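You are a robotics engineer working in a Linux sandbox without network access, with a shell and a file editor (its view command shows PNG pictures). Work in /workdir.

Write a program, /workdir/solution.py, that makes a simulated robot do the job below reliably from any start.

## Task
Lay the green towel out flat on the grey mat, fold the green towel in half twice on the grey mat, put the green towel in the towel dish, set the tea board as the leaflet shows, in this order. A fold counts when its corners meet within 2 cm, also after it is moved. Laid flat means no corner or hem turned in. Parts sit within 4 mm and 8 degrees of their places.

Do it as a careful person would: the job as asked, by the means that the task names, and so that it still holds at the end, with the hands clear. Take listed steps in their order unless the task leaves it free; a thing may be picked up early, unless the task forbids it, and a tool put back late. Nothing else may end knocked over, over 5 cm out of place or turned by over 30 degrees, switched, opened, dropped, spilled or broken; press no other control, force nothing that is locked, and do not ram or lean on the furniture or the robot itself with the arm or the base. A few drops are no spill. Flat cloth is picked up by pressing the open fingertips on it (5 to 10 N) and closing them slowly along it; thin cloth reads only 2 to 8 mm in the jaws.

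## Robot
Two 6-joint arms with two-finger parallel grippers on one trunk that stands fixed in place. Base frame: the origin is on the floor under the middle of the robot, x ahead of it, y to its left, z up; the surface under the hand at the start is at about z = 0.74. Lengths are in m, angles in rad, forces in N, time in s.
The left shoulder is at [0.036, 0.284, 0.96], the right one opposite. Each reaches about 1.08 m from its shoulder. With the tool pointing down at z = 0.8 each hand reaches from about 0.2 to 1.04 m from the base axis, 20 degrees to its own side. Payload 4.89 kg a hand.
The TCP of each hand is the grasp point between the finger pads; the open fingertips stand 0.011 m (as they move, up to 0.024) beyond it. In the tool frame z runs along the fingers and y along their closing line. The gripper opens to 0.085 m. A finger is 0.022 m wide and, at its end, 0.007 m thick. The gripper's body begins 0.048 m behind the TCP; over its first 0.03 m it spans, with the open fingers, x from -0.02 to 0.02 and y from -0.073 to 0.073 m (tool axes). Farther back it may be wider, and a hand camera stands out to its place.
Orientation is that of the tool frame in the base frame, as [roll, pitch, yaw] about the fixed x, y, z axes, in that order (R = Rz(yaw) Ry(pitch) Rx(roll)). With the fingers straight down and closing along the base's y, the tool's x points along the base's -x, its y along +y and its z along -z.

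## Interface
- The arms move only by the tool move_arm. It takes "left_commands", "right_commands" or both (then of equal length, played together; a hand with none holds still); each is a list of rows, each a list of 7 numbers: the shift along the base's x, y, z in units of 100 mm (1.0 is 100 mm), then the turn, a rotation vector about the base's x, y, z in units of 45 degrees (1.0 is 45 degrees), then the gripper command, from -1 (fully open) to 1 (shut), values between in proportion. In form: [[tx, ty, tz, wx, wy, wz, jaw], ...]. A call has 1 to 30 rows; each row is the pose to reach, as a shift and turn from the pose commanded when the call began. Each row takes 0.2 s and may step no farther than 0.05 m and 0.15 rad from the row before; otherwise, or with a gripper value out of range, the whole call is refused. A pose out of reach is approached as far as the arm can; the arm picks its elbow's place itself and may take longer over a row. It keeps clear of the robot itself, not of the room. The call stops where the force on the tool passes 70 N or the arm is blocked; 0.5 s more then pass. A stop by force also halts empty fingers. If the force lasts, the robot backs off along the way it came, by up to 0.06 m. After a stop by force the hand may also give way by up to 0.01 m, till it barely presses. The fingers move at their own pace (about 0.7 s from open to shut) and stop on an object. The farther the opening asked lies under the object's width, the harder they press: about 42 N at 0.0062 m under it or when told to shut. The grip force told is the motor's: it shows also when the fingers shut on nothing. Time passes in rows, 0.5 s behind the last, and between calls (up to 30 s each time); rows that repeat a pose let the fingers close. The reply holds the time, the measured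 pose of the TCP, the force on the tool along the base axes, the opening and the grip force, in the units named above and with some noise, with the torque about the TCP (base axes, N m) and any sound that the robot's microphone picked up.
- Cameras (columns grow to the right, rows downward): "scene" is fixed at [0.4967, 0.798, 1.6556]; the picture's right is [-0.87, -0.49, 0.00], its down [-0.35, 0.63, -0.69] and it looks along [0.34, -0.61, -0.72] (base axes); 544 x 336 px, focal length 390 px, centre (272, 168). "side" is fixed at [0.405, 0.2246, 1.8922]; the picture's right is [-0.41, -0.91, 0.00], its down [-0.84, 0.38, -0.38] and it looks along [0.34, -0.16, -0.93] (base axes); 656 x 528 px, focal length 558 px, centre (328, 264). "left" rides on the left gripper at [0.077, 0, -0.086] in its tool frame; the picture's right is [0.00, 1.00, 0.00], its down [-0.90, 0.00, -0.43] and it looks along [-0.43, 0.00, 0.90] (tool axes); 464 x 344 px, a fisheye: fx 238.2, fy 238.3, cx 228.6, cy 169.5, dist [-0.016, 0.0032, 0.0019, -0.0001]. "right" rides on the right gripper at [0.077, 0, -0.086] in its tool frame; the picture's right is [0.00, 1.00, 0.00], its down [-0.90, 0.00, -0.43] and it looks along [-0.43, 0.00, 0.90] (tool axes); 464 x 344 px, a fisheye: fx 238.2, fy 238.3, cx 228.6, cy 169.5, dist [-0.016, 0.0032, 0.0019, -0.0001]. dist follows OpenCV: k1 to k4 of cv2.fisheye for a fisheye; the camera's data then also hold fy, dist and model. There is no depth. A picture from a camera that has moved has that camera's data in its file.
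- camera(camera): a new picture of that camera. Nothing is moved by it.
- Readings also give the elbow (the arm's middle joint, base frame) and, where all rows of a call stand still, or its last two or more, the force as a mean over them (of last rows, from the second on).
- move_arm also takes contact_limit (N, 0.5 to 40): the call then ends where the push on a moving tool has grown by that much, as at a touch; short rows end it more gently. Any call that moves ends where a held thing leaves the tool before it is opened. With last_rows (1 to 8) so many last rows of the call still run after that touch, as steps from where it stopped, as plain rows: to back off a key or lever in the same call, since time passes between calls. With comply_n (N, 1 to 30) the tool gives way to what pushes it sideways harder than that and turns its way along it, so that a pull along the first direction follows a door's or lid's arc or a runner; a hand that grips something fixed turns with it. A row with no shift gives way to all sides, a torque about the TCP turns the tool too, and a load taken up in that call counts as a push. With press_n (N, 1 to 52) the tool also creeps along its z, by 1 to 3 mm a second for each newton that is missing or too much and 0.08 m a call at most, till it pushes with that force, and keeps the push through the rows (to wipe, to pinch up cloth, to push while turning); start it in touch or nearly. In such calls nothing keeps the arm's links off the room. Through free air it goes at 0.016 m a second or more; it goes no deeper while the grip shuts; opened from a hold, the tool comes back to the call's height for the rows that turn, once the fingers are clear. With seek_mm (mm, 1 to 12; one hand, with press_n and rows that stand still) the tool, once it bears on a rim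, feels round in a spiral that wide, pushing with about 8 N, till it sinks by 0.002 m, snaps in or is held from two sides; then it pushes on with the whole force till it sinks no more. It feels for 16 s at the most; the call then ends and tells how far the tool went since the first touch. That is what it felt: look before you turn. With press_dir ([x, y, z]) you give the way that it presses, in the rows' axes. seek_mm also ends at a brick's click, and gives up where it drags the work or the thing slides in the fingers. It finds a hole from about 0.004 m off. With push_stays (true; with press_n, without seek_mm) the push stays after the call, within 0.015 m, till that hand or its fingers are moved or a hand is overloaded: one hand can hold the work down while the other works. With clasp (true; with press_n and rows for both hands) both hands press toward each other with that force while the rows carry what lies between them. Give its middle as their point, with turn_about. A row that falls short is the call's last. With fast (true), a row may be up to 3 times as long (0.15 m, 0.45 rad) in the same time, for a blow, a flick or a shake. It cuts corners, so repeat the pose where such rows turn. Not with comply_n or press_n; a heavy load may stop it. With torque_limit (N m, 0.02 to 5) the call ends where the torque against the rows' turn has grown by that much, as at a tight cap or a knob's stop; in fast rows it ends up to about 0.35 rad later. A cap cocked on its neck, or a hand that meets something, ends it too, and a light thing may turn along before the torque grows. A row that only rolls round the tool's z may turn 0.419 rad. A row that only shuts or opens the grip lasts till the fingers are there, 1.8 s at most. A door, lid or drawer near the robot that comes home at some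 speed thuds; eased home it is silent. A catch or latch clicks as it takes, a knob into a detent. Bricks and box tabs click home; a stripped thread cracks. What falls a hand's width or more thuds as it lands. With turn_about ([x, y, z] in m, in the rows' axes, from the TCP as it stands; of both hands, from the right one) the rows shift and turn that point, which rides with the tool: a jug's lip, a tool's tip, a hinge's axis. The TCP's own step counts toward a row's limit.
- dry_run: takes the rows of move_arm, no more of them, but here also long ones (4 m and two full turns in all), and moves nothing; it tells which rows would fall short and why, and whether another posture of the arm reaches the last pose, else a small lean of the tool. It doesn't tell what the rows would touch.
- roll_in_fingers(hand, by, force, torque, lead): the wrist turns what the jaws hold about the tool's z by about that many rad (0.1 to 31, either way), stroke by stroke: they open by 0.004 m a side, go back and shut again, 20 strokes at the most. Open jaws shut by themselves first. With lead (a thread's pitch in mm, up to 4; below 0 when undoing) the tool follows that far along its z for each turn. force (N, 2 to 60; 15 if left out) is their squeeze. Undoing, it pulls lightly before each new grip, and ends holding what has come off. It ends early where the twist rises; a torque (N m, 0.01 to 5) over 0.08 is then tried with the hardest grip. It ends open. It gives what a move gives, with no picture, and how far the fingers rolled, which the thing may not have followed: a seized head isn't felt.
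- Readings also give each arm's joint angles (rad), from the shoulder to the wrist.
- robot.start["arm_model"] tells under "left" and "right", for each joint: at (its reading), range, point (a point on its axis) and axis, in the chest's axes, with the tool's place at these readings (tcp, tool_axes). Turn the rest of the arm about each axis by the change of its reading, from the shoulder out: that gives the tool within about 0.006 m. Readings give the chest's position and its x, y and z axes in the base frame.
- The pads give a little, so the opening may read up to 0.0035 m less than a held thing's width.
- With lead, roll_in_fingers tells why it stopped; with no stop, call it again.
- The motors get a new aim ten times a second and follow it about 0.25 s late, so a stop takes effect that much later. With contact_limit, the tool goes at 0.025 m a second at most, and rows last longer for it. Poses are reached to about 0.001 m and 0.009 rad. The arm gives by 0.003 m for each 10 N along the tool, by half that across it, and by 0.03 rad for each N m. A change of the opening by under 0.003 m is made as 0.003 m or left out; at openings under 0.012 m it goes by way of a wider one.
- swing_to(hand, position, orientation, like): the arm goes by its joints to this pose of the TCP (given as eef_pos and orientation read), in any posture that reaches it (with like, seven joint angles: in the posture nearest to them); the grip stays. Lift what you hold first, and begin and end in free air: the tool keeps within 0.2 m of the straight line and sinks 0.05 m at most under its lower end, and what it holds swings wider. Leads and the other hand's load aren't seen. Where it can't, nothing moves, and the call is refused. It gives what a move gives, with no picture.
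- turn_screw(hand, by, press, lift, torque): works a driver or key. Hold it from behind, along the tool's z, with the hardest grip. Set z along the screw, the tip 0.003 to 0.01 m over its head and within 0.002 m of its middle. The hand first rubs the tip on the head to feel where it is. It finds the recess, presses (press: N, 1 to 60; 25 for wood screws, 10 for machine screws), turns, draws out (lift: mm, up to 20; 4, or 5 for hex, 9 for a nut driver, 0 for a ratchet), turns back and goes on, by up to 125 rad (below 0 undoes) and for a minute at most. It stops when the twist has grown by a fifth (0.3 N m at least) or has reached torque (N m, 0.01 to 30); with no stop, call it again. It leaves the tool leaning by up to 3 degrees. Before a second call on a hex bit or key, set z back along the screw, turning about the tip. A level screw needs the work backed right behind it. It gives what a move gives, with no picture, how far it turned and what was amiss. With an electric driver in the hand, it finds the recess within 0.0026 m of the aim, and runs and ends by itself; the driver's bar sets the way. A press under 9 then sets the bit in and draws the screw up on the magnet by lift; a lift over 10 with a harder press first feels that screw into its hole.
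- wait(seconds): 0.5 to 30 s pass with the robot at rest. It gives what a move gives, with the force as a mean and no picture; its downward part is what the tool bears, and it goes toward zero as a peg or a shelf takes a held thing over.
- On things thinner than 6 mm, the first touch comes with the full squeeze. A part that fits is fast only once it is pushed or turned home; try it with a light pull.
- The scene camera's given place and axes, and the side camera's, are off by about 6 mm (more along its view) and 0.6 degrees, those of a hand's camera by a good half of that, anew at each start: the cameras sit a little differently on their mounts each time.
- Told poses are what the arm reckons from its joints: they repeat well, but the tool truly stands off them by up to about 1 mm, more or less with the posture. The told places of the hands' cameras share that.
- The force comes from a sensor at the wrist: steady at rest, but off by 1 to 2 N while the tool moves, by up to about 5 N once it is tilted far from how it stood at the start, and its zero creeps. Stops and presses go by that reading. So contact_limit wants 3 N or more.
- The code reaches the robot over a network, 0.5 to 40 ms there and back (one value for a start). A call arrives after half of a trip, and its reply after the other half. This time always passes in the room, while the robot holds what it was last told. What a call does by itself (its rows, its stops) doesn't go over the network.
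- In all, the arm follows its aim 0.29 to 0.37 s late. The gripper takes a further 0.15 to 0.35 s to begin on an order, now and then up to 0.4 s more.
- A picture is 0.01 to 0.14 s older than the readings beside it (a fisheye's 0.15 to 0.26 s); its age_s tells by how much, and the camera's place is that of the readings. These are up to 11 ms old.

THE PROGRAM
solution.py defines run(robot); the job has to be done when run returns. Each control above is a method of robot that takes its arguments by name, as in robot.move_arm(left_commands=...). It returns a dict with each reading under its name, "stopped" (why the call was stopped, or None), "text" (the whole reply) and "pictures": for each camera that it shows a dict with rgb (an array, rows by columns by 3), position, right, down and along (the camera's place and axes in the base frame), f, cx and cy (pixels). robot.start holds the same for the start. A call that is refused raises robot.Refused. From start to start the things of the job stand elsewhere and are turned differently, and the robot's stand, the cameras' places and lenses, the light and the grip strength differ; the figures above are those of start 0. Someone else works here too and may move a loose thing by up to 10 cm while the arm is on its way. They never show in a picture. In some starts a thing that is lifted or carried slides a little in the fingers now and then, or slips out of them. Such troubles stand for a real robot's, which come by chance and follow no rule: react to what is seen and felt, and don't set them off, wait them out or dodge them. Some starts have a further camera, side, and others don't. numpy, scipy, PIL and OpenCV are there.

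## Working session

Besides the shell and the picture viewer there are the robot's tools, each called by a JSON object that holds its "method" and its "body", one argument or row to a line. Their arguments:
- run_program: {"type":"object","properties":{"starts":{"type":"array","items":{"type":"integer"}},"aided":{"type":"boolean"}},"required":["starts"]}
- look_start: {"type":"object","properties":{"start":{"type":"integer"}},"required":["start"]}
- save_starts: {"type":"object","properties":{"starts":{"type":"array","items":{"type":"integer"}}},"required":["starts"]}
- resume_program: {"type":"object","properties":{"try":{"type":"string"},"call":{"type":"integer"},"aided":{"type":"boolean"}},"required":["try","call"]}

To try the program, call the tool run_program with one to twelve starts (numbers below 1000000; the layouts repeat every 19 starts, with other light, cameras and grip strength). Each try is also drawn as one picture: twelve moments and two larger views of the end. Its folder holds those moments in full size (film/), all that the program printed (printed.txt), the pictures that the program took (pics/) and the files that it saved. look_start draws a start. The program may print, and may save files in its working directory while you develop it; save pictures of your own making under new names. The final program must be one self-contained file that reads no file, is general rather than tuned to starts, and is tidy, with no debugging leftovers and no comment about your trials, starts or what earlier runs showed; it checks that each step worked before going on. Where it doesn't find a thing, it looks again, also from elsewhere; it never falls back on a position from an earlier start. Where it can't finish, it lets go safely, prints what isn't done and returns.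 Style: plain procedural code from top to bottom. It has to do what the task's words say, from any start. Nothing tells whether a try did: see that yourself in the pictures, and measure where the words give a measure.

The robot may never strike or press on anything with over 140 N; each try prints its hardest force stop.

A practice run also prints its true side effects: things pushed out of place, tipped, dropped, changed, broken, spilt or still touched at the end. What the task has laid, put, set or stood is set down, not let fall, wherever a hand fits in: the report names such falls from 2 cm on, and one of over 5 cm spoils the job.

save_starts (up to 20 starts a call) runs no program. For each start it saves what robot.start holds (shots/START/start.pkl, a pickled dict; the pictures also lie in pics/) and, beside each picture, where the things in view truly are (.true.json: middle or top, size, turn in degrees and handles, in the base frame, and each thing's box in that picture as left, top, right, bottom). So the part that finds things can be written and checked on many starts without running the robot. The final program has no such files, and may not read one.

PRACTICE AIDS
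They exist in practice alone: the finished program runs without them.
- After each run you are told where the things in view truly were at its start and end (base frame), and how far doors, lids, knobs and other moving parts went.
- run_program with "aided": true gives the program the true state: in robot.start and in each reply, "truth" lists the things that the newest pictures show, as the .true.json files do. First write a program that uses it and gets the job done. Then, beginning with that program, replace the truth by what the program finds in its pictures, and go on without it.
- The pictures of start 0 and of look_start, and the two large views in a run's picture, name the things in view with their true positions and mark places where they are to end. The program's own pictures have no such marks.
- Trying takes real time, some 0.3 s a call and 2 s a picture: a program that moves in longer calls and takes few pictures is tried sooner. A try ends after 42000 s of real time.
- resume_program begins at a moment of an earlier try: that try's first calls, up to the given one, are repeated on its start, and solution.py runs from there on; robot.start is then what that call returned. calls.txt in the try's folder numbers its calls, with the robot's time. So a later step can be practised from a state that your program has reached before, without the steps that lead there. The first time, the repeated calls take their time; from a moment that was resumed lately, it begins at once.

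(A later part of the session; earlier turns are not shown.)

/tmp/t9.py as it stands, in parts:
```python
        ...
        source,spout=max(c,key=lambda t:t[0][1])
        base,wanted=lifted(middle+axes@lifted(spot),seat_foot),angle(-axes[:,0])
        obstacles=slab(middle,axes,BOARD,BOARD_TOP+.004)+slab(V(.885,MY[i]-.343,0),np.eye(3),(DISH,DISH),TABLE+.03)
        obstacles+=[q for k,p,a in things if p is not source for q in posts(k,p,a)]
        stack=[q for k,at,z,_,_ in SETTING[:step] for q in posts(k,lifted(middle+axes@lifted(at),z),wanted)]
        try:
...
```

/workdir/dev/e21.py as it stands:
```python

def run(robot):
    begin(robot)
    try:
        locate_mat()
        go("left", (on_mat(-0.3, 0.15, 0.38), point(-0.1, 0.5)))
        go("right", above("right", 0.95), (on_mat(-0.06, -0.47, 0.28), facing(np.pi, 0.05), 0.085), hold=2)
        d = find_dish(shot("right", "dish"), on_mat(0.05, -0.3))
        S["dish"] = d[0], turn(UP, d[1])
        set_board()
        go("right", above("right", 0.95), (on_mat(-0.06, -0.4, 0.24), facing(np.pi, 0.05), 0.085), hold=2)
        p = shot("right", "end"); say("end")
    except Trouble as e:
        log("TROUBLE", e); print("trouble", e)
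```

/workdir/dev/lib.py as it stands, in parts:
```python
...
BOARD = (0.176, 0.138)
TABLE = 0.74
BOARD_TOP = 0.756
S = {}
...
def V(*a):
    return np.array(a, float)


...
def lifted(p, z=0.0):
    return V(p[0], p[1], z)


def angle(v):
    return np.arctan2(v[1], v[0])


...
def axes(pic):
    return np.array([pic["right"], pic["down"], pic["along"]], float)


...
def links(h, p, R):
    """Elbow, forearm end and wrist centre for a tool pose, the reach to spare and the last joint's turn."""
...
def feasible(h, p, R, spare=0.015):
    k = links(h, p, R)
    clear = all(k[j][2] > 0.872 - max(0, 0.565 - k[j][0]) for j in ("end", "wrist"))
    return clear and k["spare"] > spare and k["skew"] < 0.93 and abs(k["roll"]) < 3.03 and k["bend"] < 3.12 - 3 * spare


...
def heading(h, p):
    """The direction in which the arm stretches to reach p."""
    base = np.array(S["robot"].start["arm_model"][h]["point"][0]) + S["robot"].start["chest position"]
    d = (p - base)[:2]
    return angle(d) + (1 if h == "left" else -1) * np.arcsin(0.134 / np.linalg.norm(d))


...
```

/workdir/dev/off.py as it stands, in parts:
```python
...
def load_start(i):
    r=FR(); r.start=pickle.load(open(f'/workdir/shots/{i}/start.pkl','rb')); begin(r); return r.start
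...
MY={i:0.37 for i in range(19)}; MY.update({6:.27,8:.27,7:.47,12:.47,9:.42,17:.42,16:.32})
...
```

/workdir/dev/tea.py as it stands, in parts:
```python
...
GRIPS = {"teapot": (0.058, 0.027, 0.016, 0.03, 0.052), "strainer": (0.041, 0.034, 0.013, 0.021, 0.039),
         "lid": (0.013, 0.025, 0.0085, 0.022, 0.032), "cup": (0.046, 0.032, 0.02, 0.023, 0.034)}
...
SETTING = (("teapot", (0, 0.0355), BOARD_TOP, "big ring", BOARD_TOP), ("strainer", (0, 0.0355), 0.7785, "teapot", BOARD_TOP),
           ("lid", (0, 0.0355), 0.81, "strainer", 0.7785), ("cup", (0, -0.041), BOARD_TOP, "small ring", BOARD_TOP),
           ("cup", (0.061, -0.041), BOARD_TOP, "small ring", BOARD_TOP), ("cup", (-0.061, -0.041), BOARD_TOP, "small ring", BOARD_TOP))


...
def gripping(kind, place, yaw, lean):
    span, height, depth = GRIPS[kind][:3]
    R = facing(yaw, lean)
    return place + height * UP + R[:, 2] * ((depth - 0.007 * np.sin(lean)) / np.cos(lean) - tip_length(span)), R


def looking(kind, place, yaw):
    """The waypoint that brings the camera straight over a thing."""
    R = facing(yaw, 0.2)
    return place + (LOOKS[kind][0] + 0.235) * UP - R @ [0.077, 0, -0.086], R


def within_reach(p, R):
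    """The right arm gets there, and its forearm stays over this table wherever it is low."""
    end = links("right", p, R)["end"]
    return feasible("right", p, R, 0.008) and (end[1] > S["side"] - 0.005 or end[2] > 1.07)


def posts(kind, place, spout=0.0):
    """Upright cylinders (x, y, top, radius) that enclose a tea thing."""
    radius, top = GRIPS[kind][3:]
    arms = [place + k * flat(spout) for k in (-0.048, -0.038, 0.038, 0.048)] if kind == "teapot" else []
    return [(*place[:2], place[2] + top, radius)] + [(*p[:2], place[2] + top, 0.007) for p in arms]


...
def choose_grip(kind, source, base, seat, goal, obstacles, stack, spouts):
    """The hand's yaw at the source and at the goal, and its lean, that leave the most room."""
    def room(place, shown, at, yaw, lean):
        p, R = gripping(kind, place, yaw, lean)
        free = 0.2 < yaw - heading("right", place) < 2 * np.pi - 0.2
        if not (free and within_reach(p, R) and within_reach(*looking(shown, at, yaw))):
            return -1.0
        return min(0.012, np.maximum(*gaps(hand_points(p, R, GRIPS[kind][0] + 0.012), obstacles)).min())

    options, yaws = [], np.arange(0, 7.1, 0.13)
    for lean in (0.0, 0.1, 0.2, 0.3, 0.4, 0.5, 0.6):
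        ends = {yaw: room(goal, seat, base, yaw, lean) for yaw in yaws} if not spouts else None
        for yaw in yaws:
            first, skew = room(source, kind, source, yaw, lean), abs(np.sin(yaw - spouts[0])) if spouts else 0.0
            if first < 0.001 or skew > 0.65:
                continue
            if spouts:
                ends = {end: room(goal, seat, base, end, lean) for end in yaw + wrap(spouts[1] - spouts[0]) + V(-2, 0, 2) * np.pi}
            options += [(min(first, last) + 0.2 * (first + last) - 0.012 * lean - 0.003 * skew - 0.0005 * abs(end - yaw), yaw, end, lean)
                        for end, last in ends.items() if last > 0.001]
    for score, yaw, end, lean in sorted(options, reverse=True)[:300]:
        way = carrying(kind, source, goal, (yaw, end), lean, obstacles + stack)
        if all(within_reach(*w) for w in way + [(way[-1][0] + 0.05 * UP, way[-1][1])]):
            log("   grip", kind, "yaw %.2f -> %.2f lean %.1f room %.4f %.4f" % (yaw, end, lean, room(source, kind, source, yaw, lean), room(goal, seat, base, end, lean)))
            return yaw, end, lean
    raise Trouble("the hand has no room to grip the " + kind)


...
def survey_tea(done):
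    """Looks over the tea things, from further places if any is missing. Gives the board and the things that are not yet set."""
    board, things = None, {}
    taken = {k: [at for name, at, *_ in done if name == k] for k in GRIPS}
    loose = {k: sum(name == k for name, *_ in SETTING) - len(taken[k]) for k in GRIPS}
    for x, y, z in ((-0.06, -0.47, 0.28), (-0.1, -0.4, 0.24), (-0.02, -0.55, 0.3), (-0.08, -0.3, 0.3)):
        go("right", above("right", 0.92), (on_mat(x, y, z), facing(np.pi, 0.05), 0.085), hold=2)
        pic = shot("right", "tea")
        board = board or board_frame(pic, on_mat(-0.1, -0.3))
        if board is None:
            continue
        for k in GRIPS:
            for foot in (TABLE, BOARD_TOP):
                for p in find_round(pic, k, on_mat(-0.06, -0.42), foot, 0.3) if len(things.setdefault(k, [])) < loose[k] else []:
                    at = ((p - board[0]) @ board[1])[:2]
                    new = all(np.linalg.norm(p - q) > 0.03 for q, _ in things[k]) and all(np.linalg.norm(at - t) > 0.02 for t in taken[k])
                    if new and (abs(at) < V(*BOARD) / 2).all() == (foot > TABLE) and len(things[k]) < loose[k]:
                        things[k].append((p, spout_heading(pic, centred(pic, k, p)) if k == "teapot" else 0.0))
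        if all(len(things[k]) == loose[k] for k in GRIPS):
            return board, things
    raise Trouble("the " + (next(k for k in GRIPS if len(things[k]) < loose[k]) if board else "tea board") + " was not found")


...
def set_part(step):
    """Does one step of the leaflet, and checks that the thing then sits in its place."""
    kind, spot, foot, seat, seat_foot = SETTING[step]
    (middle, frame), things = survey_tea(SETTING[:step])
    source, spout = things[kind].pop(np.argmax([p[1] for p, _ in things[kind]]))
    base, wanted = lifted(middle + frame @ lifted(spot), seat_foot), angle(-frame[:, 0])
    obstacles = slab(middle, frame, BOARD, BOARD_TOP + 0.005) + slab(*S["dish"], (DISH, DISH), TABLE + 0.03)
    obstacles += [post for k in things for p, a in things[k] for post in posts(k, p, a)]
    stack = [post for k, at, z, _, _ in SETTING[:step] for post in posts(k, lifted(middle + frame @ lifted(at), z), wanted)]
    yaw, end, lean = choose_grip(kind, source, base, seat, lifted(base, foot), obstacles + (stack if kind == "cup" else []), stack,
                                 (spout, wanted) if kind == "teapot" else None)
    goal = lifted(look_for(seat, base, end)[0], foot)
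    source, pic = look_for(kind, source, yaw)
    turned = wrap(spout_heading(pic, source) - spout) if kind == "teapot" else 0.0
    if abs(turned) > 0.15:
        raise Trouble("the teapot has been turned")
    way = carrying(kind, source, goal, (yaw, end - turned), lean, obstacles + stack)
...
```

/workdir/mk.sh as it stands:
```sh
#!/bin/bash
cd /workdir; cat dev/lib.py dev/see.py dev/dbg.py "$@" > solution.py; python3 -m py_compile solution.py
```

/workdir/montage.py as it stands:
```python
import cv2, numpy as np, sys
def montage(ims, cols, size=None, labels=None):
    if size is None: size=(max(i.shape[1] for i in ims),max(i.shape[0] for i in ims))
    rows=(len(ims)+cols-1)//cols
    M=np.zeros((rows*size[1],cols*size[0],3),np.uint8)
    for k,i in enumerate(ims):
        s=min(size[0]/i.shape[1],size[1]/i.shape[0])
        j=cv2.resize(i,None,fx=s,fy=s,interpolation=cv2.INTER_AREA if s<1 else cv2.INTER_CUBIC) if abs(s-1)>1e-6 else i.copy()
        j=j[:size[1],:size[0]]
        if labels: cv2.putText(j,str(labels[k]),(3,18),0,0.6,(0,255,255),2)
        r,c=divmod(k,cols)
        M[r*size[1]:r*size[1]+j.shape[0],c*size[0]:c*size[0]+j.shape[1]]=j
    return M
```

```bash
cd /workdir && python3 /tmp/t9.py 2>&1 | cut -c1-330; cat dev/off.py | head -60
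```

```text
0 1.9s teapot 4.68 -> 1.64 lean .0 .0120 .0102 h38/46 | strainer 5.20 -> 5.20 lean 0.6 .0120 .0120 h49/80 | lid 5.07 -> 5.07 lean 0.4 .0120 .0120 h46/89 | cup 4.03 -> 4.03 lean .0 .0120 .0103 h41/47 | cup 4.42 -> 4.42 lean 0.1 .0120 .0098 h46/80 | cup 4.16 -> 4.16 lean 0.5 .0120 .0076 h19/32
1 1.7s teapot 1.56 -> 4.74 lean .0 .0120 .0102 h39/46 | strainer 4.81 -> 4.81 lean 0.4 .0120 .0120 h51/80 | lid 5.07 -> 5.07 lean 0.4 .0120 .0120 h34/89 | cup 6.37 -> 6.37 lean .0 .0120 .0103 h27/32 | cup 5.46 -> 5.46 lean 0.2 .0120 .0093 h38/80 | cup 4.55 -> 4.55 lean 0.5 .0120 .0076 h17/32
2 1.7s teapot 1.43 -> 1.34 lean .0 .0120 .0102 h40/46 | strainer 4.81 -> 4.81 lean 0.4 .0120 .0120 h38/80 | lid 4.81 -> 4.81 lean 0.4 .0120 .0120 h39/89 | cup 5.33 -> 5.33 lean .0 .0120 .0103 h37/47 | cup 3.90 -> 3.90 lean 0.2 .0120 .0093 h21/32 | cup 4.68 -> 4.68 lean 0.5 .0120 .0076 h40/73
3 1.7s teapot 4.55 -> 4.83 lean .0 .0120 .0102 h36/46 | strainer 5.07 -> 5.07 lean 0.5 .0120 .0120 h36/80 | lid 5.07 -> 5.07 lean 0.5 .0120 .0120 h37/89 | cup 4.03 -> 4.03 lean .0 .0120 .0103 h32/32 | cup 4.16 -> 4.16 lean 0.1 .0120 .0098 h22/32 | cup 4.29 -> 4.29 lean 0.5 .0120 .0076 h39/62
4 1.6s teapot 4.68 -> 3.11 lean .0 .0120 .0102 h40/46 | strainer 5.20 -> 5.20 lean 0.5 .0120 .0120 h40/80 | lid 5.07 -> 5.07 lean 0.5 .0120 .0120 h36/89 | cup 2.34 -> 2.34 lean .0 .0120 .0103 h81/114 | cup 5.59 -> 5.72 lean 0.2 .0120 .0093 h40/98 | cup 4.94 -> 5.72 lean 0.6 .0120 .0071 h45/114
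5 1.8s teapot 4.81 -> 1.74 lean .0 .0117 .0102 h40/46 | strainer 4.94 -> 4.94 lean 0.6 .0120 .0120 h43/80 | lid 5.07 -> 5.07 lean 0.3 .0120 .0120 h42/89 | cup 4.03 -> 4.03 lean .0 .0120 .0103 h30/32 | cup 4.42 -> 4.42 lean 0.1 .0120 .0098 h22/32 | cup 5.07 -> 5.07 lean 0.5 .0120 .0076 h39/62
6 1.8s teapot 5.85 -> 4.45 lean .0 .0120 .0102 h32/42 | strainer 5.20 -> 5.20 lean 0.5 .0120 .0120 h35/80 | lid 4.81 -> 4.81 lean 0.3 .0120 .0120 h36/89 | cup 5.20 -> 5.20 lean .0 .0120 .0103 h43/68 | cup 4.16 -> 4.16 lean 0.3 .0120 .0087 h19/32 | cup 4.68 -> 4.68 lean 0.5 .0120 .0076 h43/104
7 1.6s teapot 1.95 -> 1.46 lean .0 .0120 .0102 h35/46 | strainer 5.33 -> 5.33 lean 0.6 .0083 .0120 h42/80 | lid 4.94 -> 5.20 lean 0.5 .0120 .0120 h37/89 | cup 5.33 -> 5.33 lean .0 .0120 .0103 h46/68 | cup 3.90 -> 3.90 lean 0.3 .0120 .0087 h19/32 | cup 4.42 -> 0.91 lean 0.6 .0120 .0071 h37/75
8 1.9s teapot 4.55 -> 1.67 lean .0 .0120 .0102 h39/46 | strainer 4.03 -> 4.03 lean 0.5 .0119 .0120 h50/80 | lid 5.33 -> 5.33 lean 0.4 .0120 .0120 h36/89 | cup 6.11 -> 6.11 lean .0 .0120 .0103 h41/80 | cup 4.16 -> 4.16 lean 0.1 .0120 .0098 h60/114 | cup 4.16 -> 4.16 lean 0.5 .0120 .0076 h17/32
9 1.7s teapot 4.81 -> 4.95 lean .0 .0102 .0102 h37/51 | strainer 5.98 -> 5.98 lean 0.1 .0120 .0120 h48/80 | lid 4.94 -> 4.94 lean 0.4 .0120 .0120 h43/89 | cup 4.03 -> 4.03 lean .0 .0120 .0103 h32/32 | cup 4.68 -> 4.68 lean 0.2 .0120 .0093 h21/32 | !!!!the hand has no room to grip the cup
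10 1.7s teapot 4.81 -> 4.64 lean .0 .0120 .0102 h39/46 | strainer 4.94 -> 4.94 lean 0.5 .0108 .0120 h38/80 | lid 4.94 -> 4.94 lean 0.4 .0120 .0120 h40/89 | cup 5.46 -> 5.46 lean .0 .0120 .0103 h36/47 | cup 4.29 -> 4.29 lean 0.2 .0120 .0093 h21/32 | cup 4.16 -> 4.16 lean 0.5 .0120 .0076 h41/73
11 1.8s teapot 1.56 -> 4.67 lean .0 .0120 .0102 h30/32 | strainer 5.20 -> 5.20 lean 0.4 .0120 .0120 h40/80 | lid 5.20 -> 5.20 lean 0.5 .0120 .0120 h39/89 | cup 3.90 -> 3.90 lean .0 .0120 .0103 h32/32 | cup 4.03 -> 4.03 lean 0.1 .0120 .0098 h22/32 | cup 4.55 -> 4.55 lean 0.4 .0120 .0082 h40/62
12 1.6s teapot 1.43 -> 1.48 lean .0 .0120 .0102 h35/42 | strainer 4.81 -> 4.94 lean 0.5 .0120 .0120 h38/80 | lid 5.07 -> 5.07 lean 0.6 .0120 .0120 h39/89 | cup 5.33 -> 5.46 lean .0 .0120 .0103 h38/47 | cup 4.16 -> 4.16 lean 0.2 .0120 .0093 h22/32 | cup 5.07 -> 5.07 lean 0.6 .0120 .0071 h39/62
13 1.7s teapot 1.56 -> 1.54 lean .0 .0120 .0102 h36/46 | strainer 4.55 -> 4.55 lean 0.5 .0103 .0120 h38/80 | lid 5.07 -> 5.07 lean 0.5 .0120 .0120 h37/89 | cup 5.46 -> 5.46 lean .0 .0120 .0103 h32/47 | cup 4.42 -> 4.42 lean 0.2 .0120 .0093 h20/32 | cup 4.81 -> 4.81 lean 0.6 .0120 .0071 h37/62
14 1.7s teapot 1.43 -> 1.55 lean .0 .0120 .0102 h37/42 | strainer 5.20 -> 5.20 lean 0.4 .0120 .0120 h40/80 | lid 4.94 -> 4.94 lean 0.5 .0120 .0120 h37/89 | cup 5.46 -> 5.46 lean .0 .0120 .0103 h30/32 | cup 4.03 -> 4.03 lean 0.2 .0120 .0093 h21/32 | cup 4.55 -> 4.55 lean 0.4 .0120 .0082 h39/62
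15 1.7s teapot 4.81 -> 4.79 lean .0 .0120 .0102 h39/46 | strainer 4.16 -> 4.55 lean 0.5 .0059 .0120 h36/80 | lid 4.94 -> 4.94 lean 0.4 .0120 .0120 h39/89 | cup 4.03 -> 4.03 lean .0 .0120 .0103 h30/32 | cup 4.03 -> 4.03 lean 0.2 .0120 .0093 h22/32 | cup 4.16 -> 4.16 lean 0.5 .0120 .0076 h39/62
16 1.8s teapot 4.68 -> 4.70 lean .0 .0120 .0102 h43/46 | strainer 4.81 -> 4.81 lean 0.4 .0120 .0120 h35/80 | lid 5.20 -> 5.20 lean 0.5 .0120 .0120 h40/89 | cup 5.46 -> 5.46 lean .0 .0120 .0103 h34/47 | cup 4.03 -> 4.03 lean 0.1 .0120 .0098 h21/32 | cup 4.55 -> 4.55 lean 0.5 .0120 .0076 h36/62
17 1.6s teapot 4.81 -> 1.83 lean .0 .0120 .0102 h39/46 | strainer 4.81 -> 4.81 lean 0.5 .0120 .0120 h52/80 | lid 5.20 -> 5.20 lean 0.4 .0120 .0120 h39/89 | cup 6.37 -> 6.37 lean .0 .0120 .0103 h62/80 | cup 5.20 -> 5.20 lean 0.3 .0120 .0087 h59/114 | cup 4.55 -> 2.34 lean 0.6 .0120 .0071 h19/39
18 1.7s teapot 1.56 -> 1.70 lean .0 .0120 .0102 h32/42 | strainer 4.29 -> 4.68 lean 0.6 .0090 .0120 h35/80 | lid 4.81 -> 4.81 lean 0.4 .0120 .0120 h39/89 | cup 5.59 -> 5.59 lean .0 .0120 .0103 h30/32 | cup 4.42 -> 4.42 lean 0.1 .0120 .0098 h22/32 | cup 5.07 -> 5.07 lean 0.5 .0120 .0076 h39/62
import sys, pickle, glob, json
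sys.path.insert(0,'/workdir'); sys.path.insert(0,'/workdir/dev')
from lib import *
from montage import montage
class FR: pass
def load_start(i):
    r=FR(); r.start=pickle.load(open(f'/workdir/shots/{i}/start.pkl','rb')); begin(r); return r.start
def tri(obs):
    A=np.zeros((3,3)); b=np.zeros(3)
    for pic,uv in obs:
        d=rays(pic,uv); M=np.eye(3)-np.outer(d,d); A+=M; b+=M@pic['position']
    return np.linalg.solve(A,b)
def L(f): return pickle.load(open(f,'rb'))
def bgr(p): return np.ascontiguousarray(p['rgb'][...,::-1])
def T(p,name): return [t for t in (p.get('truth') or []) if t['name']==name]
def topview(p,x0,x1,y0,y1,res=0.001,z=0.742):
    X,Y=np.meshgrid(np.arange(x1,x0,-res),np.arange(y1,y0,-res),indexing='ij')
    uv=project(p,np.stack([X,Y,np.full_like(X,z)],-1)).astype(np.float32)
    return cv2.remap(bgr(p),uv[...,0],uv[...,1],cv2.INTER_CUBIC)
def marked(p):
    im=bgr(p).copy()
    for t in T(p,'green towel'):
        for c in t['own_corners']: cv2.circle(im,tuple(project(p,c).astype(int)),4,(0,0,255),1)
    return im
def top(p,my,res=0.001):
    q=dict(p); q['rgb']=marked(p)[...,::-1]
    return topview(q,0.56,1.08,my-0.26,my+0.26,res)
MY={i:0.37 for i in range(19)}; MY.update({6:.27,8:.27,7:.47,12:.47,9:.42,17:.42,16:.32})
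log=lambda *a:print(*a)
exec(open('/workdir/dev/see.py').read())
def show(p,my,res=0.0014,half=0.28,z=0.742,cx=0.81):
    """top view (x up, y left) with outline, vertices (yellow) and true corners (red)"""
    im=topview(p,cx-half,cx+half,my-half,my+half,res,z)
    px=lambda q:(int(round((my+half-q[1])/res)),int(round((cx+half-q[0])/res)))
    try:
        rim=outline(p,(cx,my),z)
        for v in vertices(rim):
            cv2.circle(im,px(v['p']),2,(0,255,255),-1); cv2.putText(im,'%d'%np.degrees(v['angle']),px(v['p']+[.005,-.005,0]),0,0.35,(0,255,255),1)
        cv2.putText(im,'%.3f'%(cv2.contourArea(rim.astype(np.float32))/0.09),(3,im.shape[0]-6),0,0.5,(255,255,255),1)
    except Exception as e: print(e)
    for t in T(p,'green towel'):
        for c in t['own_corners']: cv2.circle(im,px(c),4,(0,0,255) if c[2]<0.752 else (255,0,255),1)
    return im
def crop(p,size=300):
    im=marked(p); t=T(p,'green towel')
    if t:
        uv=project(p,np.array(t[0]['own_corners'])); c=(uv.min(0)+uv.max(0))/2; h=max(60,(uv.max(0)-uv.min(0)).max()*0.7); k=size/2/h
        im=cv2.warpAffine(im,np.array([[k,0,size/2-c[0]*k],[0,k,size/2-c[1]*k]]),(size,size),flags=cv2.INTER_CUBIC)
    return im
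def K(run,s,name): return [L(f) for f in sorted(glob.glob(f'/workdir/runs/{run}_start{s}/k*{name}.pkl'))]
```

```bash
cd /workdir && cat > /tmp/t11.py <<'E'
exec(open('/workdir/dev/off.py').read())
exec(open('/workdir/dev/tsee.py').read()); exec(open('/workdir/dev/tea.py').read())
NAME={'clay teapot':'teapot','tea strainer':'strainer','teapot lid':'lid','tasting cup':'cup'}
for i in (9,17,7):
    load_start(i); th={}
    for f in glob.glob(f'/workdir/shots/{i}/pics/*.true.json'):
        for t in json.load(open(f))['things']: th[(t['name'],str(t.get('centre',t.get('top'))))]=t
    th=list(th.values()); S['side']=MY[i]-.68
    for t in th:
        if t['name'] in NAME or t['name']=='tea board': print(i,t['name'],np.round(V(*t['centre'])-[0,MY[i],0],3),t['yaw'])
E
python3 /tmp/t11.py
```

```text
9 tea board [ 0.673 -0.342  0.75 ] -86.0
9 clay teapot [ 0.71  -0.509  0.766] -94.0
9 tea strainer [ 0.78  -0.537  0.759] -93.0
9 teapot lid [ 0.772 -0.626  0.756] -91.0
9 tasting cup [ 0.613 -0.477  0.757] -89.0
9 tasting cup [ 0.621 -0.576  0.757] -79.0
9 tasting cup [ 0.632 -0.669  0.757] -26.0
17 tea board [ 0.666 -0.332  0.75 ] 103.0
17 clay teapot [ 0.715 -0.519  0.766] -86.0
17 tea strainer [ 0.709 -0.648  0.759] -94.0
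17 teapot lid [ 0.779 -0.614  0.756] -94.0
17 tasting cup [ 0.625 -0.488  0.757] -83.0
17 tasting cup [ 0.637 -0.579  0.757] -106.0
17 tasting cup [ 0.576 -0.663  0.757] 130.0
7 tea board [ 0.656 -0.315  0.75 ] -98.0
7 clay teapot [ 0.738 -0.521  0.766] -70.0
7 tea strainer [ 0.709 -0.635  0.759] -95.0
7 teapot lid [ 0.771 -0.644  0.756] -93.0
7 tasting cup [ 0.645 -0.46   0.757] -102.0
7 tasting cup [ 0.617 -0.575  0.757] 25.0
7 tasting cup [ 0.64  -0.658  0.757] 108.0
```

```bash
cd /workdir && python3 - <<'E'
import re
s=open('dev/tea.py').read()
s=s.replace('''("lid", (0, 0.0355), 0.81, "strainer", 0.7785), ("cup", (0, -0.041), BOARD_TOP, "small ring", BOARD_TOP),
           ("cup", (0.061, -0.041), BOARD_TOP, "small ring", BOARD_TOP), ("cup", (-0.061, -0.041), BOARD_TOP, "small ring", BOARD_TOP))
''','''("lid", (0, 0.0355), 0.81, "strainer", 0.7785), ("cup", (0.061, -0.041), BOARD_TOP, "small ring", BOARD_TOP),
           ("cup", (0, -0.041), BOARD_TOP, "small ring", BOARD_TOP), ("cup", (-0.061, -0.041), BOARD_TOP, "small ring", BOARD_TOP))


def on_board(board, spot, z):
    """The place of a spot on the board, whose first number counts toward the robot's left."""
    middle, frame = board
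    return lifted(middle + frame @ [spot[0] * np.sign(frame[1, 0]), spot[1], 0], z)
''')
s=s.replace('''    taken = {k: [at for name, at, *_ in done if name == k] for k in GRIPS}
    loose = {k: sum(name == k for name, *_ in SETTING) - len(taken[k]) for k in GRIPS}
''','''    taken = {k: [spot for name, spot, *_ in done if name == k] for k in GRIPS}
    loose = {k: sum(name == k for name, *_ in SETTING) - len(taken[k]) for k in GRIPS}
''')
s=s.replace('''                    at = ((p - board[0]) @ board[1])[:2]
                    new = all(np.linalg.norm(p - q) > 0.03 for q, _ in things[k]) and all(np.linalg.norm(at - t) > 0.02 for t in taken[k])
                    if new and (abs(at) < V(*BOARD) / 2).all() == (foot > TABLE) and len(things[k]) < loose[k]:
''','''                    known = [q for q, _ in things[k]] + [on_board(board, spot, foot) for spot in taken[k]]
                    inside = (abs((p - board[0]) @ board[1])[:2] < V(*BOARD) / 2).all()
                    if all(np.linalg.norm(p - q) > 0.03 for q in known) and inside == (foot > TABLE) and len(things[k]) < loose[k]:
''')
s=s.replace('''    (middle, frame), things = survey_tea(SETTING[:step])
''','''    board, things = survey_tea(SETTING[:step])
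    middle, frame = board
''')
s=s.replace("base, wanted = lifted(middle + frame @ lifted(spot), seat_foot), angle(-frame[:, 0])","base, wanted = on_board(board, spot, seat_foot), angle(-frame[:, 0])")
s=s.replace("posts(k, lifted(middle + frame @ lifted(at), z), wanted)","posts(k, on_board(board, at, z), wanted)")
open('dev/tea.py','w').write(s)
t=open('/tmp/t9.py').read()
t=t.replace("lifted(middle+axes@lifted(spot),seat_foot)","on_board((middle,axes),spot,seat_foot)").replace("lifted(middle+axes@lifted(at),z)","on_board((middle,axes),at,z)")
open('/tmp/t9.py','w').write(t)
E
python3 /tmp/t9.py 2>&1 | sed -E 's/^([0-9]+) .*lid[^|]*\|/\1/'
```

```text
0 cup 5.46 -> 5.46 lean .0 .0120 .0103 h45/68 | cup 4.29 -> 4.03 lean 0.1 .0120 .0098 h31/47 | cup 4.16 -> 4.16 lean 0.5 .0120 .0076 h19/32
1 cup 6.37 -> 6.37 lean .0 .0120 .0103 h67/114 | cup 3.77 -> 2.34 lean 0.2 .0120 .0087 h22/46 | cup 4.55 -> 4.55 lean 0.5 .0120 .0076 h17/32
2 cup 6.24 -> 6.24 lean .0 .0120 .0103 h30/32 | cup 5.20 -> 5.20 lean 0.2 .0120 .0093 h29/44 | cup 4.68 -> 4.68 lean 0.5 .0120 .0076 h18/32
3 cup 4.94 -> 4.94 lean .0 .0120 .0103 h39/47 | cup 5.46 -> 5.46 lean 0.1 .0120 .0098 h25/32 | cup 4.68 -> 4.68 lean 0.5 .0120 .0076 h18/32
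4 cup 6.37 -> 6.37 lean .0 .0120 .0103 h77/114 | cup 5.59 -> 5.59 lean 0.2 .0120 .0083 h58/114 | cup 4.94 -> 5.72 lean 0.6 .0120 .0071 h34/91
5 cup 5.07 -> 5.07 lean .0 .0120 .0103 h36/47 | cup 4.94 -> 5.59 lean 0.1 .0120 .0098 h25/32 | cup 4.81 -> 4.81 lean 0.5 .0120 .0076 h19/32
6 cup 6.11 -> 6.11 lean .0 .0120 .0103 h43/80 | cup 5.20 -> 5.20 lean 0.3 .0120 .0087 h29/62 | cup 4.55 -> 4.55 lean 0.5 .0120 .0076 h17/32
7 cup 6.50 -> 6.50 lean .0 .0120 .0103 h45/80 | cup 5.33 -> 5.33 lean 0.3 .0120 .0087 h24/43 | cup 4.81 -> 5.07 lean 0.6 .0120 .0071 h17/32
8 cup 6.11 -> 6.11 lean .0 .0120 .0103 h75/114 | cup 4.16 -> 4.16 lean 0.1 .0120 .0098 h37/67 | cup 4.16 -> 4.16 lean 0.5 .0120 .0076 h17/32
9 cup 4.94 -> 4.94 lean .0 .0120 .0103 h35/47 | cup 4.68 -> 5.46 lean 0.2 .0120 .0093 h23/32 | !!!!the hand has no room to grip the cup
10 cup 6.24 -> 6.24 lean .0 .0120 .0103 h31/32 | cup 5.33 -> 5.33 lean 0.2 .0120 .0093 h24/32 | cup 4.55 -> 4.55 lean 0.5 .0120 .0076 h19/32
11 cup 4.94 -> 4.94 lean .0 .0120 .0103 h37/47 | cup 5.33 -> 5.46 lean 0.1 .0120 .0091 h25/32 | cup 4.55 -> 4.55 lean 0.4 .0120 .0082 h19/32
12 cup 4.81 -> 4.81 lean .0 .0120 .0103 h39/47 | cup 5.20 -> 5.33 lean 0.2 .0120 .0093 h29/44 | cup 5.07 -> 5.20 lean 0.6 .0120 .0071 h19/32
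13 cup 4.94 -> 4.94 lean .0 .0120 .0103 h38/68 | cup 4.94 -> 5.46 lean 0.2 .0120 .0093 h25/44 | cup 5.20 -> 5.20 lean 0.6 .0120 .0071 h18/32
14 cup 6.37 -> 6.37 lean .0 .0120 .0103 h31/32 | cup 5.46 -> 5.46 lean 0.2 .0120 .0093 h24/32 | cup 4.55 -> 4.55 lean 0.4 .0120 .0082 h18/32
15 cup 4.94 -> 4.94 lean .0 .0120 .0103 h36/47 | cup 5.46 -> 5.46 lean 0.2 .0120 .0093 h24/32 | cup 4.68 -> 4.68 lean 0.5 .0120 .0076 h19/32
16 cup 6.24 -> 6.24 lean .0 .0120 .0103 h30/32 | cup 5.33 -> 5.33 lean 0.1 .0120 .0098 h26/45 | cup 4.55 -> 4.55 lean 0.5 .0120 .0076 h18/32
17 cup 6.37 -> 6.37 lean .0 .0120 .0103 h79/114 | cup 5.46 -> 5.72 lean 0.3 .0120 .0081 h26/50 | cup 4.55 -> 2.34 lean 0.6 .0120 .0071 h19/39
18 cup 5.07 -> 5.07 lean .0 .0120 .0103 h36/47 | cup 4.94 -> 5.59 lean 0.1 .0120 .0094 h24/32 | cup 4.55 -> 4.55 lean 0.5 .0120 .0076 h19/32
```

```bash
cd /workdir && cat > /tmp/t12.py <<'E'
exec(open('/workdir/dev/off.py').read())
exec(open('/workdir/dev/tsee.py').read()); exec(open('/workdir/dev/tea.py').read())
load_start(9); S['side']=MY[9]-.68
src=V(.632,MY[9]-.669,TABLE)
for lean in (0,.2,.4,.5,.6,.7,.8):
    s=''
    for yaw in np.arange(0,7.1,.13):
        p,R=gripping('cup',src,yaw,lean); k=links('right',p,R); kl=links('right',*looking('cup',src,yaw))
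        free = 0.2 < yaw - heading("right", src) < 2 * np.pi - 0.2
        s+= '-' if not free else 'f' if not feasible('right',p,R,.008) else 'y' if not within_reach(p,R) else 'L' if not within_reach(*looking('cup',src,yaw)) else 'o'
    print(lean,s)
p,R=gripping('cup',src,4.55,.5); print(links('right',p,R)['end']-[0,MY[9],0]); print(links('right',*looking('cup',src,4.55))['end']-[0,MY[9],0])
E
python3 /tmp/t12.py
```

```text
0 ---yyyyyyyyyyyyyyyyyyyyyyyyyyyyyyyyyyyyyyyyyyyyy-------
0.2 ---yyyyyyyyyyyyyyyyyyyyyyyyyyyyyyyyyyyyyyyyyyyyy-------
0.4 ---yyyyyyyyyyyyyyyyyyyyyyyyyyyyyyyyyyyyyyyyyyyyy-------
0.5 ---yyyyyyyyyyyyyyyyyyyyyyyyyyyyyyyyyyyyyyyyyyyyy-------
0.6 ---yyyyyyyyyyyyyyyyyyyyyyyyyyyyyyyyyyyyyyyyyyyyy-------
0.7 ---yyyyyyyyyyyyyyyyyyyyyyyyyyyyyyoooooooyyyyyyyy-------
0.8 ---yyyyyyyyyyyyyyyyyyyyyyyyyyyyooooooooooyyyyyyy-------
[ 0.58877549 -0.70720057  1.00755599]
[ 0.58278592 -0.71718697  1.15433332]
```

```bash
cd /workdir && sed -i 's/for lean in (0.0, 0.1, 0.2, 0.3, 0.4, 0.5, 0.6):/for lean in np.arange(0, 0.85, 0.1):/' dev/tea.py && python3 /tmp/t9.py 2>&1 | sed -E 's/^([0-9]+) .*lid[^|]*\|/\1/' | grep -E "^(9|17|7) |!!" ; ./mk.sh dev/tsee.py dev/fl.py dev/tea.py dev/e21.py && echo built
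```

```text
7 cup 6.50 -> 6.50 lean .0 .0120 .0103 h45/80 | cup 5.33 -> 5.33 lean 0.3 .0120 .0087 h24/43 | cup 4.81 -> 5.07 lean 0.6 .0120 .0071 h17/32
9 cup 4.94 -> 4.94 lean .0 .0120 .0103 h35/47 | cup 4.68 -> 5.46 lean 0.2 .0120 .0093 h23/32 | cup 5.07 -> 5.33 lean 0.7 .0120 .0066 h18/32
17 cup 6.37 -> 6.37 lean .0 .0120 .0103 h79/114 | cup 5.46 -> 5.72 lean 0.3 .0120 .0081 h26/50 | cup 4.55 -> 2.34 lean 0.6 .0120 .0071 h19/39
built
```

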